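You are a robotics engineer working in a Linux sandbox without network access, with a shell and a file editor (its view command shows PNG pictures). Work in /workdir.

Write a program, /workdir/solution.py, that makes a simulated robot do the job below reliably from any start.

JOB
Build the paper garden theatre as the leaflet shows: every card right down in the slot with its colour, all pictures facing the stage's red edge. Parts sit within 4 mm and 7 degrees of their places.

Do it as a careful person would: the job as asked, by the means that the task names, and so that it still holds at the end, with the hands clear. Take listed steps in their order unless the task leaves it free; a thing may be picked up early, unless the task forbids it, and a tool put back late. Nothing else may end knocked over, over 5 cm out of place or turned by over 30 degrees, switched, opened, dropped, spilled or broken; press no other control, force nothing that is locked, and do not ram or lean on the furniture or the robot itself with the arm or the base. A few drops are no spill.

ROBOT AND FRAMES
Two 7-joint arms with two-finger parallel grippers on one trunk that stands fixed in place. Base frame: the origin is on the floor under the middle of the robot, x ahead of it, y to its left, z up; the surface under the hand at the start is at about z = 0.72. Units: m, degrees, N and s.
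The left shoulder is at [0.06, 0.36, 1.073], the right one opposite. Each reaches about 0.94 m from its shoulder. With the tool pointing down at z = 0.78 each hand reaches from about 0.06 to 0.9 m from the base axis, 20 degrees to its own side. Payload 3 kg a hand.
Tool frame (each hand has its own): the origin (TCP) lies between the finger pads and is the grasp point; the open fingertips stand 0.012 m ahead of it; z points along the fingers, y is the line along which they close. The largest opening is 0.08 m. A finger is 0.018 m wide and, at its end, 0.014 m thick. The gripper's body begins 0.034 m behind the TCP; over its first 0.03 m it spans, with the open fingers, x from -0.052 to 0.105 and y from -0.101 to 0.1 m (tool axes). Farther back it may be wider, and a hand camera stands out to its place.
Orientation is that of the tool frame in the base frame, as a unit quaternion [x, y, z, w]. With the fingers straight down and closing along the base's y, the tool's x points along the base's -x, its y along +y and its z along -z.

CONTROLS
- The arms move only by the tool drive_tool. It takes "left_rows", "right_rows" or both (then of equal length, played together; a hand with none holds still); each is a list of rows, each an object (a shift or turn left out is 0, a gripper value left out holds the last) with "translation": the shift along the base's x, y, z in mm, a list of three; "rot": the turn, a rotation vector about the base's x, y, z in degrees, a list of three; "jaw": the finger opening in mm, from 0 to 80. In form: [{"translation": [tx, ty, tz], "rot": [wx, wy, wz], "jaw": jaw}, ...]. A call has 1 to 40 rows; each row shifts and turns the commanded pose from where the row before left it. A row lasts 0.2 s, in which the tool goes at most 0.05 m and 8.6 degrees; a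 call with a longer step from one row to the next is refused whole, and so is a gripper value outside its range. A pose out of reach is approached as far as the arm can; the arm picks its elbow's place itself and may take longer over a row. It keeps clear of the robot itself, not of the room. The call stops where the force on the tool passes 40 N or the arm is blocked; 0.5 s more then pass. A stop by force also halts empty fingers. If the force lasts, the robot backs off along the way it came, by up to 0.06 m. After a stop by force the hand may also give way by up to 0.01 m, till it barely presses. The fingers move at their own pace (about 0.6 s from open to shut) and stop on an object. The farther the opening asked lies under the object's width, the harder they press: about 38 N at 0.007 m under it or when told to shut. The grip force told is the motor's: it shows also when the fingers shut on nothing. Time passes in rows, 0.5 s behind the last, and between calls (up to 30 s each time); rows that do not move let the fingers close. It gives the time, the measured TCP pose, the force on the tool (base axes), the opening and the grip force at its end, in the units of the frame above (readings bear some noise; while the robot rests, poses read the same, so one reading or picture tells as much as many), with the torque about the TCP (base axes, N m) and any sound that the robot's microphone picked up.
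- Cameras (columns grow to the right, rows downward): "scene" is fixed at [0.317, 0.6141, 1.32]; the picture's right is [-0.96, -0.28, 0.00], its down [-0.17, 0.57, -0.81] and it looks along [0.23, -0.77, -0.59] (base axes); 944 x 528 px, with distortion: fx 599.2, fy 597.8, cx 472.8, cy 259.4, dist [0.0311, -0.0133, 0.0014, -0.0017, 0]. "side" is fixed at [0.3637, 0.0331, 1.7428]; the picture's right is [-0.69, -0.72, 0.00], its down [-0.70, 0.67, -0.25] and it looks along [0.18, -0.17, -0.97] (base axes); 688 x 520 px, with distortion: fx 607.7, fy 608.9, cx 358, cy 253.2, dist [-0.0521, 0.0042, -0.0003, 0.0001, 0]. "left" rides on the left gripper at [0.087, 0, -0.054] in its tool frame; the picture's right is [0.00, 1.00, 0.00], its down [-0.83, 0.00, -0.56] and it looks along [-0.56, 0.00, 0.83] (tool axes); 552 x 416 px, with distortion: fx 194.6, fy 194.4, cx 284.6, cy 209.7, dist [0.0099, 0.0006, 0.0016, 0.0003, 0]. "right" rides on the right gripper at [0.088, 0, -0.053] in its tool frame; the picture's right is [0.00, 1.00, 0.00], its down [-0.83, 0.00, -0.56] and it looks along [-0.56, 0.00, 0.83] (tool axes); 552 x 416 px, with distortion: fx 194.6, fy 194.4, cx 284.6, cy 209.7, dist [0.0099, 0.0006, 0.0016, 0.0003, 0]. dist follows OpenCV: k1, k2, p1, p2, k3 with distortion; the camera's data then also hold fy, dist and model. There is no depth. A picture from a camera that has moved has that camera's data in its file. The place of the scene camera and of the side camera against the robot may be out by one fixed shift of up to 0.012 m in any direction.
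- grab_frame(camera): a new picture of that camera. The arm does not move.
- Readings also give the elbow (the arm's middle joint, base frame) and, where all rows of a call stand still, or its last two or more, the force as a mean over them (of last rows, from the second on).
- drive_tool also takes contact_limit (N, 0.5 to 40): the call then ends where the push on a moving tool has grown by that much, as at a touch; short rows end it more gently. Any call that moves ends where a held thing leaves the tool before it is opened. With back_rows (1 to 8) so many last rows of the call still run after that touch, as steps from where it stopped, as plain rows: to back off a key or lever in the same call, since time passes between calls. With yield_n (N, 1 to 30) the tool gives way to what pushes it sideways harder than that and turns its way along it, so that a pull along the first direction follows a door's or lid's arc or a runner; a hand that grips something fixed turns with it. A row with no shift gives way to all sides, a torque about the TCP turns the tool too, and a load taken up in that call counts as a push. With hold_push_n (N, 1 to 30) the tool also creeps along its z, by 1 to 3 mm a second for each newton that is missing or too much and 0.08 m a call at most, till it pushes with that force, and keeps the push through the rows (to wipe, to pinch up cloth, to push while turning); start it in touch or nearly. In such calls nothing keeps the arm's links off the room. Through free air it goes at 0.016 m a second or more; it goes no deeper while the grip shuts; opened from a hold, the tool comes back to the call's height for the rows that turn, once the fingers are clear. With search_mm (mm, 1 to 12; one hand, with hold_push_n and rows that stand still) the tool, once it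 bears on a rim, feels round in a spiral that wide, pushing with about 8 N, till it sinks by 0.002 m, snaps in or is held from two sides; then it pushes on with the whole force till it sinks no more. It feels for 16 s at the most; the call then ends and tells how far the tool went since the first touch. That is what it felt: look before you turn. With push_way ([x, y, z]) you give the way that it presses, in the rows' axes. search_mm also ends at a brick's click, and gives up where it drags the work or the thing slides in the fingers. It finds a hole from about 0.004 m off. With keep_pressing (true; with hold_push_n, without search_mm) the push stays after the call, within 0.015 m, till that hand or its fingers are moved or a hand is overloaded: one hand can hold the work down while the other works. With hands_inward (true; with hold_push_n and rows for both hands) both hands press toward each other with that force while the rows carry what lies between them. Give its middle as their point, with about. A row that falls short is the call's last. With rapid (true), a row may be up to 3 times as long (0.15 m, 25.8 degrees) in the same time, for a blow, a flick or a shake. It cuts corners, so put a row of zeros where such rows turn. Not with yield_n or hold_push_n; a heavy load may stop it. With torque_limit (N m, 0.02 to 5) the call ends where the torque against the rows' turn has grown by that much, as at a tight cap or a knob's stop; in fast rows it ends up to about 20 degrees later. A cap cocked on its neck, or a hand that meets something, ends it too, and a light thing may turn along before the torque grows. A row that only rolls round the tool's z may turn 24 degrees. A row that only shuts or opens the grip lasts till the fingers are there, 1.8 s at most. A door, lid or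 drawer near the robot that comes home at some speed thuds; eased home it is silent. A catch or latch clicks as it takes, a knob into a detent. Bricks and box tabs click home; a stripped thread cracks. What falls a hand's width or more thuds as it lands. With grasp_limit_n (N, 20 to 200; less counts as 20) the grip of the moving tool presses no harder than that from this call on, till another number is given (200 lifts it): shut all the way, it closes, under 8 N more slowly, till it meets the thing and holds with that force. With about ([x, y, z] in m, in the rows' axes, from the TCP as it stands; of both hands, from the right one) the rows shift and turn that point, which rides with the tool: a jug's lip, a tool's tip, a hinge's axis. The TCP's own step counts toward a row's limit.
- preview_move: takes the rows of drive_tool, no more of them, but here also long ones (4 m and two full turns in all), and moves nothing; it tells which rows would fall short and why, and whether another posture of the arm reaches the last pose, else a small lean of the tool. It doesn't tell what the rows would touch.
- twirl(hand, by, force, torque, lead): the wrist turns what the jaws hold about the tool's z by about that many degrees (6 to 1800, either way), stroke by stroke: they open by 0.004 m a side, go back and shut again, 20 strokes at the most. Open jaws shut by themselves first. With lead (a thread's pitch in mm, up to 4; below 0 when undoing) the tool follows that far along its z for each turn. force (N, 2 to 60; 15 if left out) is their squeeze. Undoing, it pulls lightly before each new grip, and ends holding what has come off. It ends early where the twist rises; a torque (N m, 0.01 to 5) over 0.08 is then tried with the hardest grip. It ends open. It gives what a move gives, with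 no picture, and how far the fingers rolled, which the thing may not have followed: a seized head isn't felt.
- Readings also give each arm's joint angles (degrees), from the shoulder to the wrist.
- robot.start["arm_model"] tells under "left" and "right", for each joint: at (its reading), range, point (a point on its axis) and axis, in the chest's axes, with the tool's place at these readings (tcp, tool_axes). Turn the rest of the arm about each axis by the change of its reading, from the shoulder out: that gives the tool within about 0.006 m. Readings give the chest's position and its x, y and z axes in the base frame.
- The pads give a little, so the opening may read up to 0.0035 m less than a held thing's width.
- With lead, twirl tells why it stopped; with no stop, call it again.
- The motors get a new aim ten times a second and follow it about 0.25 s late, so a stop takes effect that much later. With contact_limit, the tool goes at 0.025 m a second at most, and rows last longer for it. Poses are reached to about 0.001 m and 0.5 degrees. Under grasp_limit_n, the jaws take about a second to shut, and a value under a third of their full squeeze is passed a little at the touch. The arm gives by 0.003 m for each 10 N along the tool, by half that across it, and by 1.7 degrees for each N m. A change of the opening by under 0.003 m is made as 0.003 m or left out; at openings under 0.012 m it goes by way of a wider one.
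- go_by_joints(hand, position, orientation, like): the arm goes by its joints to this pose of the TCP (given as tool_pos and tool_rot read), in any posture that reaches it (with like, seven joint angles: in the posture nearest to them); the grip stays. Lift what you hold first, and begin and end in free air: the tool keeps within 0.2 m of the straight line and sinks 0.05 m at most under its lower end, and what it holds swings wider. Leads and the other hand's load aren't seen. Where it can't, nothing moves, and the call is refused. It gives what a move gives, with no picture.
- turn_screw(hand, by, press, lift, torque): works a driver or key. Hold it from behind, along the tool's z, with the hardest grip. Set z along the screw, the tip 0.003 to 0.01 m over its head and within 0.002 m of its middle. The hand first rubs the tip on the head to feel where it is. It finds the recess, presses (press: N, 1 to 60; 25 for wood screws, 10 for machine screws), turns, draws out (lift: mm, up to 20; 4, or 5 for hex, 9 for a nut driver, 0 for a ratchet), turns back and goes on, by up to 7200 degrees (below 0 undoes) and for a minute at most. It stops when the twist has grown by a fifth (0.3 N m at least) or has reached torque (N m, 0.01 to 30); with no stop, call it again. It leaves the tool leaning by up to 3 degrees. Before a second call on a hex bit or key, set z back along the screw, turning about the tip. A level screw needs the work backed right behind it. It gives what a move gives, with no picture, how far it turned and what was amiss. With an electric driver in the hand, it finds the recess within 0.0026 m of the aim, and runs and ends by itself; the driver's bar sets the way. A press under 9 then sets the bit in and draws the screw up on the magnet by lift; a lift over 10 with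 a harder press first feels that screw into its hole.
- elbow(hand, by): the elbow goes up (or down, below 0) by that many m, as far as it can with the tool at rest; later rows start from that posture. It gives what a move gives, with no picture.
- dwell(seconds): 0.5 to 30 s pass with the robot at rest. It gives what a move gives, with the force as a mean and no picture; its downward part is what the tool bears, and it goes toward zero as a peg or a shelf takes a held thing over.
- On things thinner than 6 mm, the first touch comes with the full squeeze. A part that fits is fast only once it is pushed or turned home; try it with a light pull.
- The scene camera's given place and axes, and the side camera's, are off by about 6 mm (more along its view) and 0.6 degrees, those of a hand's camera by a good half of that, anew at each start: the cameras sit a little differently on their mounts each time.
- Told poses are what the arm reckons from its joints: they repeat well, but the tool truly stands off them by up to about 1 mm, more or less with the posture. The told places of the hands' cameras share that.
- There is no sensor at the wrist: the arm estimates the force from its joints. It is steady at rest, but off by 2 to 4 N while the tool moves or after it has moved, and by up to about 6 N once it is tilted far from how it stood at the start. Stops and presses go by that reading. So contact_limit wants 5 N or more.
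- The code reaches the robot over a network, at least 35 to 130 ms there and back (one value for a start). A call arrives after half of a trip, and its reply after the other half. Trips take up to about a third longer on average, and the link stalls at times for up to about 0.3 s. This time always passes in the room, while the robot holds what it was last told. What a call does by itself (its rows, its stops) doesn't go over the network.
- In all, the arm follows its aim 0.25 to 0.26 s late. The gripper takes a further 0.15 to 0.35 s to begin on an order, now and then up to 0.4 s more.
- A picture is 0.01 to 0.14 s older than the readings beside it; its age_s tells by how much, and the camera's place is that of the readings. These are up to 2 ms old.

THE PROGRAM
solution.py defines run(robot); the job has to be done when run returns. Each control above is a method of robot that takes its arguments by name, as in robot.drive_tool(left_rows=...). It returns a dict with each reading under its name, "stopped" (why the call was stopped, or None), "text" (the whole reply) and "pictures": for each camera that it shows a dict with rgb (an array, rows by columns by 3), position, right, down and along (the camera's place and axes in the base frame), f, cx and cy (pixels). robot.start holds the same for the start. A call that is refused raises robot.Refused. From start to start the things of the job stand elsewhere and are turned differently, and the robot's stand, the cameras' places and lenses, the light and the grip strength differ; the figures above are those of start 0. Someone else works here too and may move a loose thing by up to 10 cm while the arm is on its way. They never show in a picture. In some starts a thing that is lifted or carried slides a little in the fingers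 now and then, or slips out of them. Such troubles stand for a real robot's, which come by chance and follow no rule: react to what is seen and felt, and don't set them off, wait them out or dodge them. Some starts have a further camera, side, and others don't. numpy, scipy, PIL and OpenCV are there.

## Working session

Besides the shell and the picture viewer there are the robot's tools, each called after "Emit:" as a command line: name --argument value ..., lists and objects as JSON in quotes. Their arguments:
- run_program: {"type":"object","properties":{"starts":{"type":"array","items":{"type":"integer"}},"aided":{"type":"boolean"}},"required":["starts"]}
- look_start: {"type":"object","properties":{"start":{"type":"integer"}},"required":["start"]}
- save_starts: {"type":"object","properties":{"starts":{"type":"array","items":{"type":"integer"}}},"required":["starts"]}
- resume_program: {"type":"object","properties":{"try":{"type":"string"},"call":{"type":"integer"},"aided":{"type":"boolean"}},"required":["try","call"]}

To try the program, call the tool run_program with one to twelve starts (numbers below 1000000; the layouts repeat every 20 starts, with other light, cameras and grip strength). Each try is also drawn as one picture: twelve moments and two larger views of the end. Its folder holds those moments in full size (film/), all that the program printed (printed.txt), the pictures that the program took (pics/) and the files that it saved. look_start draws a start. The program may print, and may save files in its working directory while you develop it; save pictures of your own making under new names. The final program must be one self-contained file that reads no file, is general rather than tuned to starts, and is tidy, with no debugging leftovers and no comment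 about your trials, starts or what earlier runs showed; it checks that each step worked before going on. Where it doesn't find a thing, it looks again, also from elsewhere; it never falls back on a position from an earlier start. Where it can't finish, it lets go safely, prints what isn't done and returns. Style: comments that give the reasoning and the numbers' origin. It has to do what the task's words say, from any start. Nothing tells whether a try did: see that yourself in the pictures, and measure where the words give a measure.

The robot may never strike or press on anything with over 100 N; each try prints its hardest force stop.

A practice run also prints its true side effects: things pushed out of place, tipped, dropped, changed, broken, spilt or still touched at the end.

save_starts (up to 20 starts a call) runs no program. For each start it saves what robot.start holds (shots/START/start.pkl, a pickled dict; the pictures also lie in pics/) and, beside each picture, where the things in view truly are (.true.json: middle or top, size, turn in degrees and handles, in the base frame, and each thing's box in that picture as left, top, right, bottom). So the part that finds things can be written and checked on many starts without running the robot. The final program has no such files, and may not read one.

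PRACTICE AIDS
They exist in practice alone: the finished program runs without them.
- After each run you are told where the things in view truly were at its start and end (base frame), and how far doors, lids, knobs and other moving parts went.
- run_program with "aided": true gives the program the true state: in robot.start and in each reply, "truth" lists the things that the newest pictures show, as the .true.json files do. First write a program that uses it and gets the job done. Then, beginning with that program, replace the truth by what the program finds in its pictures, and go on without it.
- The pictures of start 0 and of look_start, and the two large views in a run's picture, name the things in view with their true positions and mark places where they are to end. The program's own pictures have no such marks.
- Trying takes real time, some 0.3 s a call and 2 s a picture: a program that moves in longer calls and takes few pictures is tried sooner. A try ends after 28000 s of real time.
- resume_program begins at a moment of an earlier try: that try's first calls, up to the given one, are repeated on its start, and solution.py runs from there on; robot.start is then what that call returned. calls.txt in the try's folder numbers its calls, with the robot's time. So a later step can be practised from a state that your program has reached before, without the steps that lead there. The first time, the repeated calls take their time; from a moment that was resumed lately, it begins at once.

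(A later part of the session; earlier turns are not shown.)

```bash
cd /workdir; cat src/e_grips.py src/f_hand.py src/h_route.py
```

```text
# ---------------------------------------------------------------------------
# Ways to hold a card
# ---------------------------------------------------------------------------

# The tool's poses in the card's frame and the widths between the pads, once the card is held
# and as the fingers first touch it, and how poor each grip is.
Grips = namedtuple("Grips", "poses widths reaches spans costs")
FACES = turn(x=[0, 180])
SCOOP = 3.0
SOLE = grid([-9, 0, 9], [1, 7, 14, 20], [FINGERTIP])   # what a fingertip passes over as it closes


def firm_grips(poses, widths, costs):
    """Grips in which the card stays as the fingers find it."""
    return Grips(poses, widths, poses, widths, costs)


def joined(*sets):
    return Grips(*map(np.concatenate, zip(*sets)))


def lever_cost(shape, poses):
    """Far from the card's middle, and most of all sideways, a grip lets it turn."""
    return norm(poses[:, :2, 3] - shape.middle[:2]) / 150 + np.abs(poses[:, 0, 3]) / 100


def face_grips(shape):
    """The pads on the two faces, the fingers coming over the edge from any side."""
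    spacing = shape.span / 24
    u, v, lean = grid(spacing * np.arange(-12, 13), np.arange(1, shape.high[1], 3),
                      [0, 10, -10, 20, -20, 30, -30, 45, -45, 60, -60, 90, -90, 135, -135, 180]).T
    poses = shift(u, v) @ turn(z=lean) @ turn(x=90)
    covered = np.clip(0.5 - shape.outside(place(poses, PAD)) / 3, 0, 1).mean(1)
    poses = (poses[covered > 0.55, None] @ SIDES).reshape(-1, 4, 4)
    costs = 4 * (1 - np.repeat(covered[covered > 0.55], 2)) + lever_cost(shape, poses)
    clear = gaps(gripper(poses, CARD)[2:], [Thing("card", shape, np.eye(4))], 6.0) >= 6
    return firm_grips(poses[clear], np.full(clear.sum(), CARD), costs[clear])


def scoop_grips(shape, where, faces):
    """Face grips on a card that is too flat for them: the fingers come steeper, one under its
    raised edge and one with its tip on the face. Lifted, it swings into the grip about that tip."""
    back = np.arange(45)
    inside = shape.outside(place(faces.poses, grid([-7, 0, 7], [0], FINGERTIP - back))).reshape(-1, 3, len(back)) < 0
    depths = (inside.any(1) * back).max(1) + 0.5
    index, skew = grid(np.flatnonzero(inside[:, :, 2].all(1) & (depths < 24)), [20, 35, 50, 65]).T
    poses, depths, sine, cosine = faces.poses[index], depths[index], np.sin(np.radians(skew)), np.cos(np.radians(skew))
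    spans, upper = depths * sine + CARD * cosine, np.sign((where @ poses)[:, 2, 1])
    reaches = (poses @ shift(0, upper * CARD / 2, FINGERTIP) @ turn(x=upper * skew)
               @ shift(0, -upper * spans / 2, -FINGERTIP))
    # The card's edge has to be well up the lower pad, or it slips off.
    hold = depths * cosine - CARD * sine
    costs = faces.costs[index] + SCOOP + skew / 15 + np.maximum(12 - hold, 0) / 4
    good = np.flatnonzero((hold > 5) & ((where @ reaches)[:, 2, 2] < -0.6))
    good = good[gaps(gripper(reaches[good], opening(spans[good])), [Thing("card", shape, np.eye(4))], 2.0) >= 2]
    return Grips(poses[good], faces.widths[index[good]], reaches[good], spans[good], costs[good])


def facing_edges(points, spacing):
    """Where level fingers can close on these points of a card's upper face: the yaw, the two
    touches, how far these are beside the fingers' middle, and how long."""
    for yaw in range(0, 180, 10):
        along, across, _ = place(turn(z=-yaw), points).T
        for track in np.arange(along.min() - 4, along.max() + 4, spacing):
            under = np.flatnonzero(np.abs(along - track) < FINGER.faces[1])
            under = under[np.argsort(across[under])]
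            for piece in np.split(under, 1 + np.flatnonzero(np.diff(across[under]) > 3)):
                touches = [piece[np.abs(across[piece] - across[end]) < 0.5] for end in piece[[0, -1]]]
                start, end = max(along[t].min() for t in touches), min(along[t].max() for t in touches)
                middle = (start + end) / 2
                # The two touches must face each other, well inside the fingers' width.
                if end - start > 1 and abs(middle - track) < 5:
                    first, last = (points[t[np.abs(along[t] - middle).argmin()]] for t in touches)
                    yield np.r_[yaw, first, last, middle - track, end - start]


def edge_grips(shape, where, ground):
    """The fingertips on two facing edges of a card that lies or leans. They close level and
    up to 8 mm deep, so that they keep the card if it slips off what it leans on."""
    rim = np.vstack([along_edge(ring, 0.4)[0] for ring in shape.rings])
    points = place(where, at_level(np.vstack([rim, shape.inner_points(1.0, 0.0)]), np.sign(where[2, 2]) * CARD / 2))
    # A card may be measured a few mm low, but it can't be in the ground.
    sunk = ground.under(points) + CARD * abs(where[2, 2]) - points[:, 2]
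    points[:, 2] += sunk[sunk < 4].max(initial=0)
    pairs = np.array(list(facing_edges(points, shape.span / 24))).reshape(-1, 9)
    # The hand may lean either way, to keep clear of things.
    index, pitch = grid(np.arange(len(pairs)), np.arange(-60, 61, 20)).T
    yaw, first, last, aside, length = (np.squeeze(a) for a in np.hsplit(pairs[index], [1, 4, 7, 8]))
    widths, rise = norm((last - first)[:, :2]), np.abs(last - first)[:, 2]
    # Under the touches goes the fingers' end or, if they lean, its lowest corner.
    lowest = np.where(pitch == 0, -aside, np.sign(pitch) * FINGER.faces[1])
    tools = (pose((first + last) / 2) @ shift(z=-rise / 2 - 8) @ turn(z=yaw) @ turn(y=180 - pitch)
             @ shift(-lowest, 0, -FINGERTIP))
    soles = np.hstack([place(tools @ side @ shift(y=widths / 2), SOLE) for side in SIDES])
    depth = 8 - np.maximum((ground.under(soles) - soles[..., 2]).max(1), 0)
    poses = inverse(where) @ shift(z=8 - depth) @ tools
    costs = (1.5 * np.maximum(1 - length / 10, 0) + np.abs(aside) / 10 + np.abs(pitch) / 40
             + (widths / 40) ** 2 + rise / 12 + np.maximum(3 - depth, 0) + lever_cost(shape, poses))
    # Rubber holds an edge that is up to 30 degrees off square; the pads are 16 mm long.
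    good = np.flatnonzero((6 < widths) & (widths < 66) & (rise < np.minimum(0.58 * widths, 16)) & (depth > 1.5)
                          & ((pitch == 0) | (np.abs(aside) < 2)))
    poses, widths, costs = (poses[good, None] @ SIDES).reshape(-1, 4, 4), widths[good].repeat(2), costs[good].repeat(2)
    card = [Thing("card", shape, np.eye(4))]
    clear = (gaps(gripper(poses, opening(widths)), card, 3.0) >= 3) & (gaps(gripper(poses, widths + 4)[:2], card) > 0)
    return firm_grips(poses[clear], widths[clear], costs[clear])


def opening(width, tip=0.0, height=0.0):
    """The opening on the way in and out: 6 mm of air on either side, and room for the
    top of a card that the fingers are to tip."""
    return width + 12 + 2 * height * np.sin(np.radians(np.abs(tip)))


def tipped(degrees):
    """A card tipped forward or back in the play of its slot."""
    return shift(y=3) @ turn(x=degrees) @ shift(y=-3)


# ---------------------------------------------------------------------------
# The arms
# ---------------------------------------------------------------------------

UP = np.array([0.0, 0.0, 1.0])
DOWN = turn(y=180)   # fingers straight down, camera toward the robot


class Trouble(Exception):
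    """A step didn't work. The job looks again and goes on from what it sees."""


class NoWay(Trouble):
    """A hand can't get to where it is wanted, and stands safely short of it."""


def pointing(yaw, pitch=0.0):
    """Fingers down; a pitch above 0 leans them away from the camera's side."""
    return turn(z=yaw) @ turn(y=-np.asarray(pitch)) @ DOWN


def glides(start, goal):
    """Closely spaced poses from start to goal, for each way that the hand can spin."""
    leans, yaws = [], []
    for tool in (start, goal):
        leans.append(unit(np.cross(tool[:3, 2], UP)) * arccos(-tool[2, 2]))
        yaws.append(six_of(turn(*-leans[-1]) @ tool @ DOWN)[5])
    short = wrapped(yaws[1] - yaws[0])
    for spin in (short, short - np.copysign(360, short)):
        count = max(distance_between(start, goal) / 6, abs(spin) / 3, norm(leans[1] - leans[0]) / 3)
        share = np.linspace(0, 1, 2 + int(count))
        yield (pose(start[:3, 3] + np.outer(share, goal[:3, 3] - start[:3, 3]))
               @ turn(*(leans[0] + np.outer(share, leans[1] - leans[0])).T)
               @ pointing(yaws[0] + share * spin))


class Hand:
    """One arm with its gripper and camera."""

    def __init__(self, robot, name):
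        self.robot, self.name, self.side = robot, name, 1 if name == "left" else -1
        self.model = robot.start["arm_model"][name]
        self.chest = pose(1000 * np.array(robot.start["chest position"]), np.transpose(robot.start["chest axes"]))
        self.shoulder = place(self.chest, 1000 * np.array(self.model["point"][0]))
        self.other = None
        self.failures = []                          # poses at which a step went wrong
        self.part = self.grip = self.width = None   # what it holds, and the tool's pose on it
        self.read(robot.start)
        view = View(robot.start["pictures"][name], self.tool)
        self.mount = view.told_mount
        self.eye = inverse(self.tool) @ view.pose   # the camera in the tool's frame
        self.white = np.zeros(2, np.float32)
        # Beside its own shoulder and high up, it is out of the other arm's way.
        self.rest = shift(420, 450 * self.side, 1070) @ DOWN

    def read(self, reply):
        self.tool = pose(1000 * np.array(reply[self.name + "_tool_pos"]),
                         Rotation.from_quat(reply[self.name + "_tool_rot"]).as_matrix())
        self.jaw = 1000 * reply[self.name + "_grip_width"]
        self.force = np.array(reply[self.name + "_wrist_force"])
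        self.elbow = 1000 * np.array(reply[self.name + "_elbow"])
        self.joints = np.array(reply[self.name + "_joint angles"])
        if self.part:
            self.part.pose = self.tool @ inverse(self.grip)

    def solids(self):
        return gripper(self.tool, self.jaw)

    def usage(self, tools):
        """How near these poses are to the arm's limits with the elbow straight up: 0 while
        it is easy, and 1 a little short of a limit.

        From the arm's model: upper arm 326.6 mm, forearm 392.8 mm with its axis 12.1
        degrees off that line, then 88 mm aside and 207 mm along the tool to the TCP.
        """
        z = tools[..., :3, 2]
        flange = tools[..., :3, 3] - 207 * z - self.shoulder
        forearm, level = unit(flange), unit(np.cross(UP, flange))
        for _ in range(3):
            # The wrist's hinge is square to the tool; the elbow swings to keep it near level.
            hinge = unit(np.cross(forearm, z) + 0.6 * (level - z * dot(level, z)[..., None]))
            outward = np.cross(z, hinge)
            wrist = flange - 88 * outward
            stretch, way = norm(wrist), unit(wrist)
            droop = np.radians(12.1 + arccos((392.8 ** 2 + stretch ** 2 - 326.6 ** 2) / (2 * 392.8 * stretch)))
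            forearm = way * np.cos(droop)[..., None] - unit(np.cross(way, level)) * np.sin(droop)[..., None]
        # The wrist bends back to -33 degrees; the last joint turns 164 degrees either way.
        bend = np.degrees(np.arctan2(dot(forearm, outward), dot(forearm, z)))
        twist = np.degrees(np.arctan2(dot(tools[..., :3, 1], outward), -dot(tools[..., :3, 0], outward)))
        twist = np.abs(wrapped(twist - 45 * self.side))
        return np.stack([(10 - bend) / 25, (stretch - 670) / 43, (340 - stretch) / 60,
                         (twist - 110) / 44, (340 - tools[..., 0, 3]) / 50], -1).clip(0)

    def strain(self, tools):
        """How awkward these poses are; infinite out of reach. A straight wrist counts
        most, since it may flip over."""
        used, across = self.usage(tools), np.maximum(-self.side * tools[..., 1, 3] - 50, 0)
        costs = used ** 2 @ (2, 1, 1, 1, 1) + arccos(-tools[..., 2, 2]) / 40 + across / 150
        return np.where(used.max(-1) > 1, np.inf, costs)

    def is_wound_up(self):
        """Whether a joint is at its end, or the wrist has flipped over."""
        low, high = np.transpose(self.model["range"])
        return (min((self.joints - low).min(), (high - self.joints).min()) < 3
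                or abs(self.joints[4]) > 110 and self.joints[5] < 15)

    def unwinding(self):
        """The tool's way as the joints go back to an easy posture, high up. The wrist is
        bent well before it turns back, so that the robot has to follow that turn."""
        joints, easy = self.joints.copy(), np.array([10 * self.side, -25, 0, 145, 0, 55, 0])
        if abs(joints[0]) > 90:   # the same arm, with the shoulder's joints half a turn round
            joints[:3] = wrapped(joints[:3] * (1, -1, 1) + (180, 0, 180))
        bent = np.where([1, 1, 1, 1, 0, 1, 0], easy, joints)
        changes = np.r_[np.linspace(joints, bent, 60), np.linspace(bent, easy, 60)] - self.model["at"]
        path = self.chest
        for point, axis, change in zip(1000 * np.array(self.model["point"]), self.model["axis"], changes.T):
            path = path @ pose(point) @ turn(*np.outer(axis, change)) @ pose(-point)
        return path @ pose(1000 * np.array(self.model["tcp"]), np.transpose(self.model["tool_axes"]))

    def forearm(self, tools):
        """Points along the forearm, from the wrist toward a raised elbow."""
        wrist = place(tools, (0, 0, -207))[..., None, :]
        elbow = self.shoulder + 0.3 * (wrist - self.shoulder) + 270 * UP
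        return wrist + np.array([[0], [0.3], [0.6]]) * (elbow - wrist)

    def arm_gap(self, tools):
        """By how much the forearms stay over 220 mm apart; nearer, the robot holds back."""
        return norm(self.forearm(tools)[..., None, :] - self.other.forearm(self.other.tool)).min((-1, -2)) - 220

    def order(self, control, **arguments):
        """Call a control and take in its readings; tells why it was stopped, if it was."""
        try:
            reply = control(**arguments)
        except self.robot.Refused as refusal:
            raise Trouble(f"a move was refused: {refusal}")
        self.read(reply)
        self.other.read(reply)
        for hand in (self, self.other):
            if hand.part and (hand.jaw < 0.4 * hand.width or "left the tool" in (reply["stopped"] or "")):
                part, hand.part = hand.part, None
                part.last, part.pose = part.pose, None
                raise Trouble(f"the {part.name} slipped out of the {hand.name} hand")
        return reply["stopped"]

    def drive(self, rows, **options):
        return self.order(self.robot.drive_tool, **{self.name + "_rows": rows}, **options)

    def tuck_elbow(self):
        """Turns of the hand swing the elbow aside, where it could meet a wall. Raising
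        it would flip a wrist that is nearly straight, so then it gets more leeway."""
        aside = unit(np.cross(UP, place(self.tool, (0, 0, -207)) - self.shoulder))
        if abs(dot(self.elbow - self.shoulder, aside)) > (210 if self.usage(self.tool)[0] else 130):
            self.order(self.robot.elbow, hand=self.name, by=0.25)

    def follow(self, path, pace=40.0, jaw=None, still=0, **options):
        """Go along poses at some mm and at most 6 degrees a row; tells why it stopped short."""
        count = max(distance_between(path[1:], path[:-1]).sum() / pace,
                    angle_between(path[1:], path[:-1]).sum() / 6)
        marks = np.linspace(0, len(path) - 1, 2 + int(count))
        index = np.minimum(marks.astype(int), len(path) - 2)
        poses = path[index] @ step(six_of(inverse(path[index]) @ path[index + 1]) * (marks - index)[:, None])
        rows = [{"translation": (b - a)[:3, 3].tolist(), "rot": six_of(b @ inverse(a))[3:].tolist()}
                for a, b in zip(poses, poses[1:])] + [{}] * still
        if jaw is not None:
            rows[0]["jaw"] = jaw
        for first in range(0, len(rows), 40):
            stopped = self.drive(rows[first:first + 40], **options)
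            if stopped:
                return stopped
        return None

    def move(self, goal, **options):
        """Go straight to a pose near by."""
        return self.follow(next(glides(self.tool, goal)), **options)

    def feel(self, goal, limit=6.5, pace=2.0):
        """Creep to a pose; tells whether something was touched before it."""
        return bool(self.move(goal, pace=pace, contact_limit=limit))

    def set_jaw(self, jaw, **options):
        # The jolt of the first touch may halt the fingers; they go on when told again.
        for _ in range(3):
            if not self.drive([{"jaw": jaw}], **options):
                return

    def shut(self, width):
        """Close on a card, the last bit from near by so as not to jolt it. Edge to edge it
        gets the lightest grip that there is."""
        self.set_jaw(width + 2.5, grasp_limit_n=200)
        self.set_jaw(0, grasp_limit_n=20 if width > CARD else 200)

    def view(self):
        view = View(self.robot.grab_frame(camera=self.name)["pictures"][self.name], self.tool)
        view.pose, view.white = view.anchor @ self.mount, self.white
        view.fixed = self.solids()[:-1] + self.other.solids()
        return view


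# ---------------------------------------------------------------------------
# Which hand takes a part how
# ---------------------------------------------------------------------------

LIFT = 25.0       # enough to be out of any slot
AWKWARD = 6.0     # a direct way that costs more may be worse than a hand-over
TIGHT = 2.0       # the least air round the fingers: twice what a measured place may be off

# One hand's hold on a part: one of the grips, the opening on the way to it, and where the
# other hand presents the part, if it comes from there.
Hold = namedtuple("Hold", "hand grip width reach span jaw meeting")


def crowding(air):
    """What it costs to have only so many mm of room."""
    return np.where(air < TIGHT, np.inf, np.maximum(5.5 - air, 0) / 4)


class Site:
    """What each grip costs one hand where a part is taken or set. Loose things may be
    in the way, at the price of moving them first."""

    def __init__(self, hand, part, where, grips, fixed, loose=(), seating=False):
        # Out at arm's length a standing card may be tipped in the play of its slot. A wide
        # one jams in its holder then, so it may only be set that way.
        most = 9 if part.kind == "figure" else 4.5 * seating
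        tips = np.unique(most * (where[2, 1] > 0.95) * np.linspace(-1, 1, 7))
        poses, self.spans = (grips.poses, grips.widths) if seating else (grips.reaches, grips.spans)
        tools = (where @ tipped(tips))[:, None] @ poses
        costs = np.full(tools.shape[:2], np.inf)
        usable = (tools[..., 2, 2] < 0.1) & ((self.spans == CARD) | (tips == 0)[:, None] & (not seating))
        costs[usable] = np.maximum(hand.strain(tools[usable]), hand.strain(shift(z=2 * LIFT) @ tools[usable]))
        costs += (1.5 * (tips != 0) + np.abs(tips) / max(most, 1))[:, None]
        # What has failed is tried in another way next time.
        for failure in hand.failures:
            costs += 1.5 * ((distance_between(tools, failure) < 12) & (angle_between(tools, failure) < 15))
        choice = costs.argmin(0), np.arange(len(poses))
        self.tools, self.costs, self.tips = tools[choice], costs[choice], tips[choice[0]]
        self.widths, self.fixed, self.loose, self.seating = grips.widths, fixed, loose, seating
        self.jaws = opening(self.spans, self.tips, 0 if seating else part.shape.high[1])
        self.known = np.full(len(self.costs), np.nan)

    def solids(self, which):
        """The gripper at these grips, and on its ways to and from them."""
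        # Fingertips that take a lying card are meant to touch what it lies on.
        tools = shift(z=3.0 * (self.spans[which] > CARD)) @ self.tools[which]
        stages = [tools, shift(z=LIFT / 2) @ tools, shift(z=LIFT) @ tools]
        if not self.seating:
            stages += [tools @ shift(z=-STANDOFF / 2), tools @ shift(z=-STANDOFF)]
        # Nothing else may get between the fingers as they close.
        jaws = np.r_[self.widths[which], np.tile(self.jaws[which], len(stages))]
        return gripper(np.concatenate([tools] + stages), jaws)

    def air(self, which, things):
        return gaps(self.solids(which), things, 5.5).reshape(-1, len(which)).min(0)

    def crowding(self, which):
        new = which[np.isnan(self.known[which])]
        if len(new):
            self.known[new] = crowding(self.air(new, self.fixed))
        new = new[np.isfinite(self.known[new])]
        for thing in self.loose if len(new) else ():
            self.known[new] += np.minimum(crowding(self.air(new, [thing])), 4)
        return self.known[which]


class Route:
    """The holds that bring a part from where it is into a slot: one if that can be, else
    with one or two hand-overs, as for a card that lies flat and is first taken by its edges.
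    There are no holds if there is no way."""

    def __init__(self, crew, part, slot, grips, loose):
        self.crew, self.part, things = crew, part, crew.room.kit(part) + crew.room.furniture
        holder = crew.holder_of(part)
        if holder:
            grips = joined(firm_grips([holder.grip], [holder.width], [0.0]), grips)
        self.grips = grips
        fixed = [thing for thing in things if thing not in loose]
        self.picks = {hand: Site(hand, part, part.pose, grips, fixed, loose) for hand in crew.hands}
        self.seats = {hand: Site(hand, part, crew.room.pose_of(slot), grips, things, seating=True)
                      for hand in crew.hands}
        if holder:
            # The grip that it has is the only first one, and costs nothing more.
            for pick in self.picks.values():
                pick.costs[:], pick.known[:], pick.tips[:] = np.inf, 0, 0
            self.picks[holder].costs[0] = 0
        ways = self.direct()
        if all(cost > AWKWARD for cost, _, _ in ways):
            ways += [(max(cost, AWKWARD), *way) for cost, *way in sorted(self.handed_over(), key=lambda way: way[0])]
        _, self.holds, self.tip = min(ways or [(0, [], 0)], key=lambda way: way[0])
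        self.blockers = []
        if self.holds and loose:
            pick = self.picks[self.holds[0].hand]
            first = np.argmin(np.abs(pick.tools - part.pose @ self.holds[0].reach).sum((1, 2)), keepdims=True)
            self.blockers = [thing for thing in loose if pick.air(first, [thing])[0] < TIGHT]
            self.needed = [Thing("hand", solid.shape, where) for solid in pick.solids(first) for where in solid.pose]

    def hold(self, hand, index, meeting=None):
        (grip, width, reach, span, _), pick = (values[index] for values in self.grips), self.picks[hand]
        if meeting is None:
            return Hold(hand, grip, width, tipped(pick.tips[index]) @ reach, span, pick.jaws[index], None)
        return Hold(hand, grip, width, reach, span, opening(span), meeting)

    def direct(self):
        ways = []
        for hand, pick in self.picks.items():
            seat = self.seats[hand]
            best, total = cheapest(self.grips.costs + pick.costs + seat.costs,
                                   lambda i: pick.crowding(i) + seat.crowding(i))
            ways += [(cost, [self.hold(hand, i)], seat.tips[i]) for i, cost in zip(best, total)]
        return ways

    def varied(self, costs, extra, count):
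        """The cheapest grips that clearly differ from each other, with their totals."""
        costs, poses = costs.copy(), self.grips.reaches
        for _ in range(count):
            best, total = cheapest(costs, extra)
            if not len(best):
                return
            yield best[0], total[0]
            costs[(distance_between(poses, poses[best[0]]) < self.part.shape.span / 8)
                  & (angle_between(poses, poses[best[0]]) < 25)] = np.inf

    def sharing(self, hold, which):
        """What it costs to take these grips while the other hand has its hold."""
        poses, giver = self.grips.poses[which], opening(hold.width)
        takers = gripper(np.concatenate([poses, poses @ shift(z=-20)]), opening(CARD))
        air = gaps(takers, gripper(hold.grip, giver) + gripper(hold.grip @ shift(z=-20), giver), 10.0)
        return crowding(air.reshape(2, -1).min(0) - 2)

    def onward(self, hold, total, last):
        """Holds in which the other hand can take over, and then seat the part if it is the last."""
        hand, seat = hold.hand.other, self.seats[hold.hand.other]
        # Fingers that point the same way can't both be there.
        opposed = self.grips.poses[:, :3, 2] @ hold.grip[:3, 2] < 0.3
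        costs = np.where(opposed & (self.grips.spans == CARD), self.grips.costs, np.inf)
        extra = lambda i: self.sharing(hold, i) + (seat.crowding(i) if last else 0)
        for index, cost in self.varied(costs + (seat.costs if last else 0), extra, 3 if last else 6):
            meeting, strain = self.crew.meeting(self.part, hold.hand, hold.grip, self.grips.poses[index])
            if meeting is not None:
                yield self.hold(hand, index, meeting), total + cost + strain / 2, seat.tips[index]

    def handed_over(self):
        firsts = [(self.hold(hand, index), cost) for hand, pick in self.picks.items()
                  for index, cost in self.varied(self.grips.costs + pick.costs, pick.crowding, 6)]
        firsts.sort(key=lambda first: first[1])
        ways = [(total, [first, last], tip) for first, cost in firsts
                for last, total, tip in self.onward(first, cost, True)]
        for first, cost in firsts:
            ways = ways or [(total, [first, middle, last], tip)
                            for middle, more, _ in self.onward(first, cost, False)
                            for last, total, tip in self.onward(middle, more, True)]
        return ways
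```

```bash
cd /workdir; cat src/g_crew.py
```

```text
# ---------------------------------------------------------------------------
# Moving about and looking
# ---------------------------------------------------------------------------

MARGIN = 12.0   # air round a hand and its load on the way
SAG = 12.0      # more of it under the load, which may hang lower than it was taken
STANDOFF = 55.0   # from here the fingers come straight in
# Seen from near by, a part has a merit of 0.6 to 1.2 and clutter less; from afar they overlap.
LIKELY, SURE, PLAIN = 0.35, 0.5, 0.7


def cheapest(costs, extra, count=1):
    """The cheapest options and their totals. The slow extra cost is worked out only
    for as many as may still win by a clear step."""
    order = np.argsort(costs)[:np.isfinite(costs).sum()]
    totals = np.full(len(costs), np.inf)
    for batch in np.split(order, 60 * np.arange(1, 60) ** 2):
        if not len(batch) or (totals < costs[batch[0]] + 0.25).sum() >= count:
            break
        totals[batch] = costs[batch] + extra(batch)
    best = np.argsort(totals)[:min(count, np.isfinite(totals).sum())]
    return best, totals[best]


class Crew:
    """Both hands in the room: they get about in it and measure what is there."""

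    def __init__(self, robot):
        self.room = Room()
        self.hands = [Hand(robot, name) for name in ("right", "left")]
        self.hands[0].other, self.hands[1].other = self.hands[::-1]

    def holder_of(self, part):
        return next((hand for hand in self.hands if hand.part is part), None)

    def obstacles(self, hand):
        if self.room.stage.pose is None:
            return hand.other.solids()
        things = self.room.kit(hand.part) + self.room.furniture + hand.other.solids()
        for part in self.room.parts:
            if part.pose is None and part.last is not None:
                # A fallen part may stand anywhere near, so keep above its height there.
                zone = Block(-150, 150, -150, 150, -STAGE_HEIGHT, part.shape.span - TAB)
                x, y, _ = place(part.last, part.shape.middle)
                things.append(Thing("doubt", zone, shift(x, y, self.room.stage.pose[2, 3])))
        # One that hasn't been seen yet may stand anywhere on the board.
        unseen = [part.shape.high[1] for part in self.room.parts if part.pose is None and part.last is None]
        if unseen:
            things.append(Thing("doubt", Block(*BOARD_X, *BOARD_Y, 0, max(unseen)),
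                                self.room.stage.pose @ shift(z=-STAGE_HEIGHT)))
        return things

    def air(self, hand, tools, things=None, sag=SAG):
        """The room round a hand and its load at each of these poses."""
        movers = gripper(tools, hand.jaw)
        if hand.part:
            movers += [Thing("load", hand.part.shape, shift(z=-z) @ tools @ inverse(hand.grip)) for z in {0, sag}]
        return gaps(movers, self.obstacles(hand) if things is None else things, MARGIN)

    def way(self, hand, goal):
        """Legs to a pose: straight if that is free, else up, across and down, and if need
        be by way of the open space over the board's front."""
        def free(path, need, things=None):
            return (hand.usage(path).max() < limit and hand.arm_gap(path).min() >= min(apart - 5, 0)
                    and self.air(hand, path, things).min() >= need)

        def across(first, last):
            return [path for path in itertools.islice((p for p in glides(first, last) if free(p, MARGIN)), 1)]

        start = hand.tool
        limit, apart = max(1.12, hand.usage(start).max() + 0.05), hand.arm_gap(np.array([start, goal])).min()
        snug = min(self.air(hand, goal[None])[0], 3.0) - 0.5
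        rises, falls, tried = [start[None]], [goal[None]], None
        for level in min(start[2, 3], goal[2, 3]) + np.arange(0, 400, 10):
            rise = next(glides(start, shift(z=level - start[2, 3]) @ start))
            fall = next(glides(shift(z=level - goal[2, 3]) @ goal, goal))
            # Straight up is the way out of anywhere, unless the other hand is there.
            if level > start[2, 3] and free(rise, 2.0, hand.other.solids()):
                rises.append(rise)
            if level > goal[2, 3] and free(fall, snug):
                falls.append(fall)
            if tried != len(rises) + len(falls):
                tried, middle = len(rises) + len(falls), across(rises[-1][-1], falls[-1][0])
                if middle:
                    return [rises[-1], *middle, falls[-1]]
        spots = place(self.room.stage.pose if self.room.stage.pose is not None else hand.rest,
                      grid([-130, -230], hand.side * np.array([0, 150, 300]), [180, 260]))
        for spot, like in itertools.product(spots, (start, goal)):
            via = pose(spot, like[:3, :3])
            there = next(([rise, *path] for rise in rises[::-4] for path in [across(rise[-1], via)] if path), None)
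            onward = there and next(([*path, fall] for fall in falls[::-4] for path in [across(via, fall[0])] if path), None)
            if onward:
                return there + onward
        raise NoWay(f"the {hand.name} hand has no free way")

    def glide(self, hand, path, **options):
        """Follow a path through the air, and back off if something is met."""
        before = hand.force
        stopped = hand.follow(path, 25.0 if hand.part else 40.0, **options)
        # The board slides at 15 N, long before the robot would stop by itself.
        if stopped or norm(hand.force - before) > 11:
            passed = np.argmin(distance_between(path, hand.tool) + angle_between(path, hand.tool))
            hand.move(path[max(passed - 5, 0)], pace=12.0)
            raise Trouble(f"the {hand.name} hand met something on its way")

    def draw_back(self, hand):
        """Get out of a tight spot, as beside the other hand, by a short straight move."""
        def room(path):
            return np.minimum(self.air(hand, path), MARGIN + hand.arm_gap(path) / 4)

        paths = [np.linspace(hand.tool, pose(70 * way) @ hand.tool, 20) for way in unit(grid(*[[0, -1, 1]] * 3))]
        now, limit = room(hand.tool[None])[0], max(1.12, hand.usage(hand.tool).max() + 0.05)
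        gains = [room(path).mean() if room(path).min() > now - 1 and hand.usage(path).max() < limit else -np.inf
                 for path in paths]
        if max(gains) > now + 0.5:
            self.glide(hand, paths[np.argmax(gains)])

    def go(self, hand, goal):
        """Go the free way to a pose; tells whether the arm got there."""
        try:
            paths = self.way(hand, goal)
        except NoWay:
            self.draw_back(hand)
            paths = self.way(hand, goal)
        legs = []
        for path in paths:
            # After each eighth of a turn the elbow is seen to.
            cuts = np.linspace(0, len(path) - 1, 2 + int(angle_between(path[1:], path[:-1]).sum() / 50)).astype(int)
            legs += [path[a:b + 1] for a, b in zip(cuts, cuts[1:]) if b > a]
        for path in legs:
            for _ in range(3):
                if distance_between(hand.tool, path[-1]) < 2.5 and angle_between(hand.tool, path[-1]) < 1:
                    break
                # Rows count from the commanded pose, so the start's small error goes along.
                self.glide(hand, path, still=2 * (path is legs[-1]))
                hand.tuck_elbow()
                path = next(glides(hand.tool, path[-1]))
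            else:
                return False
        return True

    def unwind(self, hand):
        """Bring the arm back to an easy posture, from as high up as that needs."""
        for _ in range(4):
            path = hand.unwinding()
            if self.air(hand, path).min() >= MARGIN:
                for first in range(0, len(path) - 1, 20):
                    self.glide(hand, path[first:first + 21])
                return True
            rise = next(glides(hand.tool, shift(z=35) @ hand.tool))
            if self.air(hand, rise, hand.other.solids()).min() < 2:
                break
            self.glide(hand, rise)
        return False

    def travel(self, hand, goal):
        arrived = self.go(hand, goal)
        if hand.is_wound_up() and self.unwind(hand):
            arrived = self.go(hand, goal)
        if not arrived:
            raise NoWay(f"the {hand.name} hand doesn't get there")

    def park(self, hand):
        self.travel(hand, hand.rest)

    def meeting(self, part, hand, grip, other_grip):
        """Where a hand can hold a part out to the other one with ease, low over the free
        front of the board, each pointing toward the other; with what that costs."""
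        right, left = (grip, other_grip)[::-hand.side]
        across = unit(right[:3, 2] - left[:3, 2])
        down = unit(right[:3, 2] + left[:3, 2] + 0.01 * np.cross(across, right[:3, 1] + 0.1 * right[:3, 0]))
        frame = pose((right[:3, 3] + left[:3, 3]) / 2, np.c_[np.cross(down, across), across, -down])
        y, z, yaw, roll, pitch = grid([0, -50, 50], [130, 170, 210, 250], [0, -25, 25], [0, -20, 20],
                                      np.arange(0, 360, 20)).T
        spots = place(self.room.stage.pose, np.c_[0 * y - 125, y, z])
        spots[:, 0] = np.maximum(spots[:, 0], 470)   # nearer, the arms are in each other's way
        poses = pose(spots) @ turn(z=yaw) @ turn(x=roll) @ turn(y=pitch) @ inverse(frame)
        costs = z / 300 + sum(np.maximum(who.strain(poses @ g), who.strain(poses @ g @ shift(z=-STANDOFF)))
                              for who, g in ((hand, grip), (hand.other, other_grip)))

        def cramped(i):
            movers = gripper(poses[i] @ grip, 80) + gripper(poses[i] @ other_grip, 80)
            air = gaps(movers + [Thing("load", part.shape, poses[i])],
                       self.room.kit(part) + self.room.furniture, MARGIN + SAG)
            return np.where(air < MARGIN + SAG, np.inf, 0)

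        best, total = cheapest(costs, cramped)
        return (poses[best[0]], total[0]) if len(best) else (None, np.inf)

    def view_from(self, hand, tool):
        self.travel(hand, tool)
        return hand.view()

    def screen(self, views, target, *more):
        """Mark in the views what other things hide of the target."""
        return [view.cover(view.fixed + self.room.kit(target) + list(more)) for view in views]

    def views_of(self, hand, points, front, like, distance, count, target=None, earlier=()):
        """Views that show most of a flat patch, each from another side than the earlier
        ones, with the hand turned as nearly 'like' a given pose as may be."""
        bearing, slope = np.radians(grid(np.arange(0, 360, 20), np.arange(-45, 76, 15)).T)
        ways = np.c_[np.cos(slope) * np.cos(bearing), np.cos(slope) * np.sin(bearing), np.sin(slope)]
        ways, far = np.tile(ways, (3, 1)), np.repeat([1.0, 1.3, 1.7], len(ways))
        eyes = points.mean(0) + ways * (distance * far)[:, None]
        clear = open_lines(eyes, points, self.room.kit(target) + self.room.furniture + hand.other.solids())
        turns = np.r_[like[None], pointing(*grid(np.arange(0, 360, 30), [-20, 0, 20, 40]).T)][:, :3, :3]
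        tools = pose(eyes[:, None] - turns @ hand.eye[:3, 3], turns)
        # The picture ends 54 degrees to the sides and 47 up; the fingers begin 19 degrees down.
        x, y, z = np.moveaxis(place(inverse(tools @ hand.eye), points), -1, 0)
        shown = (clear[:, None] & (np.abs(x) < 1.15 * z) & (y > -0.85 * z) & (y < 0.22 * z)).mean(-1)
        eye, kind = np.nonzero((shown > 0.2) & (hand.arm_gap(tools) > 0))
        tools, facing = tools[eye, kind], ways[eye] @ front
        worth = shown[eye, kind] ** 2 * (0.2 + np.maximum(facing, -0.8 * facing)) / far[eye]
        costs = hand.strain(tools) / 5 + angle_between(tools, like) / 150 - np.log(worth)
        for view in earlier:
            costs += 2 * (arccos(ways[eye] @ unit(view.pose[:3, 3] - points.mean(0))) < 30)
        # The robot holds back well before its hands touch.
        crowded = lambda i: (np.where(self.air(hand, tools[i]) < MARGIN, np.inf, 2)
                             - gaps(gripper(tools[i], hand.jaw)[2:], hand.other.solids()[2:], 80) / 40)
        views = []
        for _ in range(count + 4):
            best, _ = cheapest(costs, crowded)
            if len(views) == count or not len(best):
                break
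            try:
                views.append(self.view_from(hand, tools[best[0]]))
                costs[arccos(ways[eye] @ ways[eye[best[0]]]) < 40] = np.inf
            except NoWay:
                costs[distance_between(tools, tools[best[0]]) + angle_between(tools, tools[best[0]]) < 120] = np.inf
        if not views:
            raise NoWay(f"the {hand.name} hand finds no place to look from")
        return views

    def look(self, hand, part, where, like):
        """Two close views of a part that is taken to be at 'where'."""
        points = place(where, at_level(part.shape.edges["coarse"][0]))
        return self.views_of(hand, points, where[:3, 2], like, 85 + part.shape.span / 2, 2, part)

    def measure(self, part, views, guess):
        """The part's pose near a guess, or None where the views don't show it.

        Slots and holders are square to the stage and only let a card lean, and most fallen
        cards lie level. Where the views allow such a pose, it is more exact than a free one.
        """
        shape, views = part.shape, self.screen(views, part)
        fits, bonuses = [], []
        for start in (guess, climb(shape, [guess] * 4 + [upended(shape, guess)], views, 4.0)[0][0]):
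            free = fit(shape, start, views, (5, 5, 5, 5, 5, 5))[0]
            fits.append(free)
            bonuses.append(0.0)
            near = start if start is guess else free
            own = inverse(self.room.stage.pose) @ near
            upward = np.eye(3)[np.abs(own[2, :3]).argmax()]
            level = np.degrees(np.cross(upward * np.sign(upward @ own[2, :3]), own[2, :3]))
            square = (Rotation.from_matrix(own[:3, :3]).inv() * Rotation.create_group("O")).as_rotvec(degrees=True)
            square = square[norm(square).argmin()]
            for change, turns, bonus in ((square, 0 * upward, 0.08), (square, np.eye(3)[0], 0.05), (level, upward, 0.04)):
                if norm(change) < 6:
                    neat = jiggled(shape, near, np.r_[0, 0, 0, change])
                    neat = climb(shape, [neat] * 2, views, np.r_[2, 2, 2, 2 * turns], (3, 2, 1, 0), 40)[0][0]
                    fits.append(fit(shape, neat, views, np.r_[5, 5, 5, 0.02 + 5 * turns], (3, 3, 3))[0])
                    bonuses.append(bonus)
        where = fits[np.argmax(merit(shape, np.array(fits), views, 1) + bonuses)]
        # Most outlines are the same from behind.
        if face_vote(shape, where, views) < -0.2:
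            where = where @ turn(y=180)
        return where if merit(shape, where[None], views, 1)[0] > SURE else None

    def register(self, views, reach=36):
        """Measure the stage anew: the board is loose, and each posture has its own error. Its
        rows repeat every 30 mm, so the search goes at least that far. Tells whether it showed."""
        stage, views = self.room.stage, self.screen(views, self.room.stage)
        x, y, yaw = grid(*[np.arange(-reach, reach + 1, 4)] * 2, np.arange(-reach // 12, reach // 12 + 1) * 3).T
        hopes = shortlist(stage.shape, [stage.pose @ shift(x, y) @ turn(z=yaw)], views, 4, 5, 15)
        hope = climb(stage.shape, hopes, views, np.array([3, 3, 0, 0, 0, 1.5]), (4, 3, 2, 1), 40)[0][0]
        near, far = (5, 4, 3, 3), (10, 8, 6, 5, 4, 3, 3)
        fits = np.array([fit(stage.shape, guess, views, (3, 3, 0.5, 0.02, 0.02, 1), reaches)[0]
                         for guess, reaches in ((stage.pose, near), (stage.pose, far), (hope, near))])
        # Chance gives up to 0.25, so it takes more to believe in a move.
        margins = rate(stage.shape, fits, views)[0] - (0.25, 0.25, 0.33)
        if margins.max() > 0:
            self.room.set_stage(fits[margins.argmax()])
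        return margins.max() > 0

    def check_stage(self, hand):
        """Look from high up whether the board has been moved."""
        points = place(self.room.stage.pose, at_level(self.room.stage.shape.spots, 60))
        self.register(self.views_of(hand, points, UP, hand.tool, 220, 2, self.room.stage), 120)

    def find_stage(self):
        """Search the table from high above all that stands on it."""
        shape, hand, views = self.room.stage.shape, self.hands[0], []
        places = shift(*grid(np.arange(380, 900, 6), np.arange(-450, 300, 6), [720 + BOARD + STAGE_HEIGHT]).T)
        for pair in (((560, -280), (560, -20)), ((660, -150), (460, -150)), ((600, 100), (600, -400))):
            for spot in pair:
                view = self.view_from(hand, shift(*spot, 1060) @ pointing(0, -15))
                views.append(view.cover(view.fixed))
            hopes = shortlist(shape, (places @ spin for spin in turn(z=np.arange(0, 360, 6))), views[-2:], 4, 12, 15)
            hopes, merits = climb(shape, hopes, views, np.array([4, 4, 2, 0, 0, 3]))
            if merits[0] > 0.5:
                self.room.set_stage(hopes[0])
                return
        raise Trouble("the stage is not to be seen")

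    def circle_stage(self, hand):
        """Views of the stage with the hand spun and leant, all above the tallest card."""
        spot = place(self.room.stage.pose, (-10, 0, TALLEST + 31))
        outward = unit((spot - hand.shoulder) * (1, 1, 0))
        yaw = np.degrees(np.arctan2(outward[1], outward[0]))
        while dot(spot - hand.shoulder, outward) > 770:   # 40 mm short of full stretch
            spot -= 5 * outward
        tools = [pose(spot - back * outward + up * UP) @ pointing(yaw + spin, pitch)
                 for spin, pitch, back, up in ((-90, 0, 0, 0), (-45, 0, 50, 70), (0, 0, 0, 0), (0, 22, 50, 0),
                                               (0, -25, 70, 20), (45, 0, 50, 70), (90, 0, 0, 0))]
        return [self.view_from(hand, tool) for tool in tools if np.isfinite(hand.strain(tool))]

    def calibrate(self, hand, views):
        """Find the camera's true mount, and its colour cast from the stage's green."""
        stage = self.room.stage
        hand.mount, where = hand_eye(stage.shape, stage.pose, self.screen(views, stage), views[0].told_mount)
        self.room.set_stage(where)
        spots, greens = at_level(stage.shape.spots), []
        for view in views:
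            pixels, shows = view.project(place(inverse(view.pose) @ where, spots)[None])
            greens.append(view.chroma.at(pixels)[shows])
        hand.white = np.median(np.vstack(greens), 0) - chroma(LAWN)

    def sweep(self, hand, height, spin):
        """Views over this hand's half of the board, from wherever the hand has room."""
        views = []
        for x, y in ((-260, 170), (-160, 170), (-60, 170), (-60, 320), (-160, 320), (-260, 320)):
            axes = (self.room.stage.pose @ pointing(-spin * hand.side, 10))[:3, :3]
            eye = place(self.room.stage.pose, (x + spin, (y + spin) * hand.side, height))
            tool = pose(eye - axes @ hand.eye[:3, 3], axes)
            if np.isfinite(hand.strain(tool)) and self.air(hand, tool[None])[0] >= MARGIN:
                views.append(self.view_from(hand, tool))
        return views

    def find_standing(self, group, views):
        """Find parts of one kind that stand on the board. The clearest is taken first, so
        that what it hides is known when the next is looked for. Returns the doubtful ones."""
        x, y, yaw = grid(np.arange(*BOARD_X, 5), np.arange(*BOARD_Y, 5), [0, 90]).T
        places = self.room.stage.pose @ shift(x, y, -STAGE_HEIGHT) @ turn(z=yaw) @ UPRIGHT
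        hopes = {part: places for part in group if part.pose is None}
        # Wherever a card stands, a holder hides its foot.
        holders = Thing("holders", Block(*BOARD_X, *BOARD_Y, 0, HOLDER + 2),
                        self.room.stage.pose @ shift(z=-STAGE_HEIGHT))
        while hopes:
            views, finds = self.screen(views, None, holders), {}
            for part, poses in hopes.items():
                feet = place(poses, (0, HOLDER / 2, 0))
                poses = poses[np.min([thing.shape.gap(place(inverse(thing.pose), feet))
                                      for thing in self.room.kit()], 0) > 15]
                merits = merit(part.shape, poses, views, 4)
                hopes[part] = poses[np.argsort(-merits)[:2000]]
                finds[part] = climb(part.shape, best_apart(part.shape, poses, merits, 8, 15), views,
                                    np.array([3, 0.5, 3, 0, 2, 0]), (4, 3, 2, 1, 0, 0), 30)
            part = max(finds, key=lambda part: finds[part][1][0])
            if finds[part][1][0] < LIKELY:
                break
            part.pose = finds[part][0][0]
            del hopes[part]
        # Cards of one kind look much alike, so deal the places out again, all at once.
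        found = [part for part in group if part.pose is not None]
        table = np.zeros((len(found), len(found)))
        for row, tenant in zip(table, found):
            self.screen(views, tenant, holders)
            row[:] = [merit(part.shape, tenant.pose[None], views, 1)[0] for part in found]
        deal = linear_sum_assignment(-table)[1]
        for where, index in zip([part.pose for part in found], deal):
            found[index].pose = where
        return [found[index] for row, index in zip(table, deal) if row[index] < PLAIN]

    def confirm(self, parts):
        """Take a close look at parts that may not be where they seem to be."""
        guesses, views = {part: part.pose for part in parts}, []
        for part in parts:
            part.pose = None
        for part, guess in guesses.items():
            hand = self.nearest_hand(guess[:3, 3])
            with contextlib.suppress(NoWay):
                close = self.look(hand, part, guess, hand.tool)
                part.pose, views = self.measure(part, close, guess), views + close
        return views

    def nearest_hand(self, point):
        """The hand to look at a place with, the other one being out of its way."""
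        hand = min(self.hands, key=lambda hand: norm(hand.shoulder - point))
        self.park(hand.other)
        return hand

    def survey(self):
        """Find the stage, calibrate both cameras and find the parts."""
        for hand in self.hands[::-1]:
            self.park(hand)
        self.find_stage()
        circles = {}
        for hand in self.hands:
            circles[hand] = self.circle_stage(hand)
            self.calibrate(hand, circles[hand])
            self.park(hand)
        # The big parts are found from high up; then it is safe to go low for the small ones.
        for kinds, height in ((("wide", "comb", "sign"), 217), (("figure",), 142)):
            views = []
            for spins in ((0, 45), (-30, 80)):
                if any(part.pose is None for part in self.room.of_kind(*kinds)):
                    for hand in self.hands:
                        self.park(hand.other)
                        views += [view for spin in spins for view in self.sweep(hand, height, spin)]
                    views += self.confirm([part for kind in kinds
                                           for part in self.find_standing(self.room.of_kind(kind), views)])
        for part in self.room.parts:
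            if part.pose is not None:
                self.room.add_holder(part)
        for hand in self.hands[::-1]:
            self.calibrate(hand, circles[hand])
            hand.set_jaw(opening(CARD))
        for part in self.room.parts:
            if part.pose is None:
                self.hunt(part)

    def search_near(self, part, centre):
        """Look for a fallen part round a place; tells whether it was found."""
        room, shape, hand = self.room, part.shape, self.nearest_hand(centre)
        spots = centre[:2] + grid(*[np.linspace(-1, 1, 7) * (35 + shape.radius)] * 2)
        patch, views = at_level(spots, room.stage.pose[2, 3] + shape.radius / 2), []
        # From above for a card that lies, and from before and behind for one that stands.
        for front in (UP, room.pose_of(part.seat)[:3, 2] + UP / 4, -room.pose_of(part.seat)[:3, 2] + UP / 4):
            views += self.views_of(hand, patch, front, hand.tool, 130 + shape.span / 2, 2, earlier=views)
        fresh = lambda views: [view.without(room.kit(part), room.leaflet) for view in self.screen(views, part)]
        views = fresh(views)
        poses, merits = room.spot_fallen(part, centre, views)
        best = SURE
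        for guess in best_apart(shape, poses[merits > LIKELY], merits[merits > LIKELY], 4, shape.span / 3):
            # Only views that had no part in the choice can bear it out.
            close = fresh(self.look(hand, part, guess, hand.tool))
            where = self.measure(part, views + close, guess)
            proof = 0 if where is None else merit(shape, where[None], close, 1)[0]
            if proof > best:
                best, found = proof, where
            if best > PLAIN:
                break
        if best > SURE:
            part.pose = found
        return best > SURE

    def hunt(self, part):
        """Look for a lost part where it was last, then all over the board."""
        tiles = place(self.room.stage.pose, grid([-130, 30], np.arange(-320, 321, 160), [0]))
        if part.last is not None:
            last = place(part.last, part.shape.middle)
            tiles = np.vstack([last, tiles[np.argsort(norm(tiles - last))]])
        for centre in tiles:
            with contextlib.suppress(NoWay):
                if self.search_near(part, centre):
                    return
        raise NoWay(f"the {part.name} is not to be found")
```

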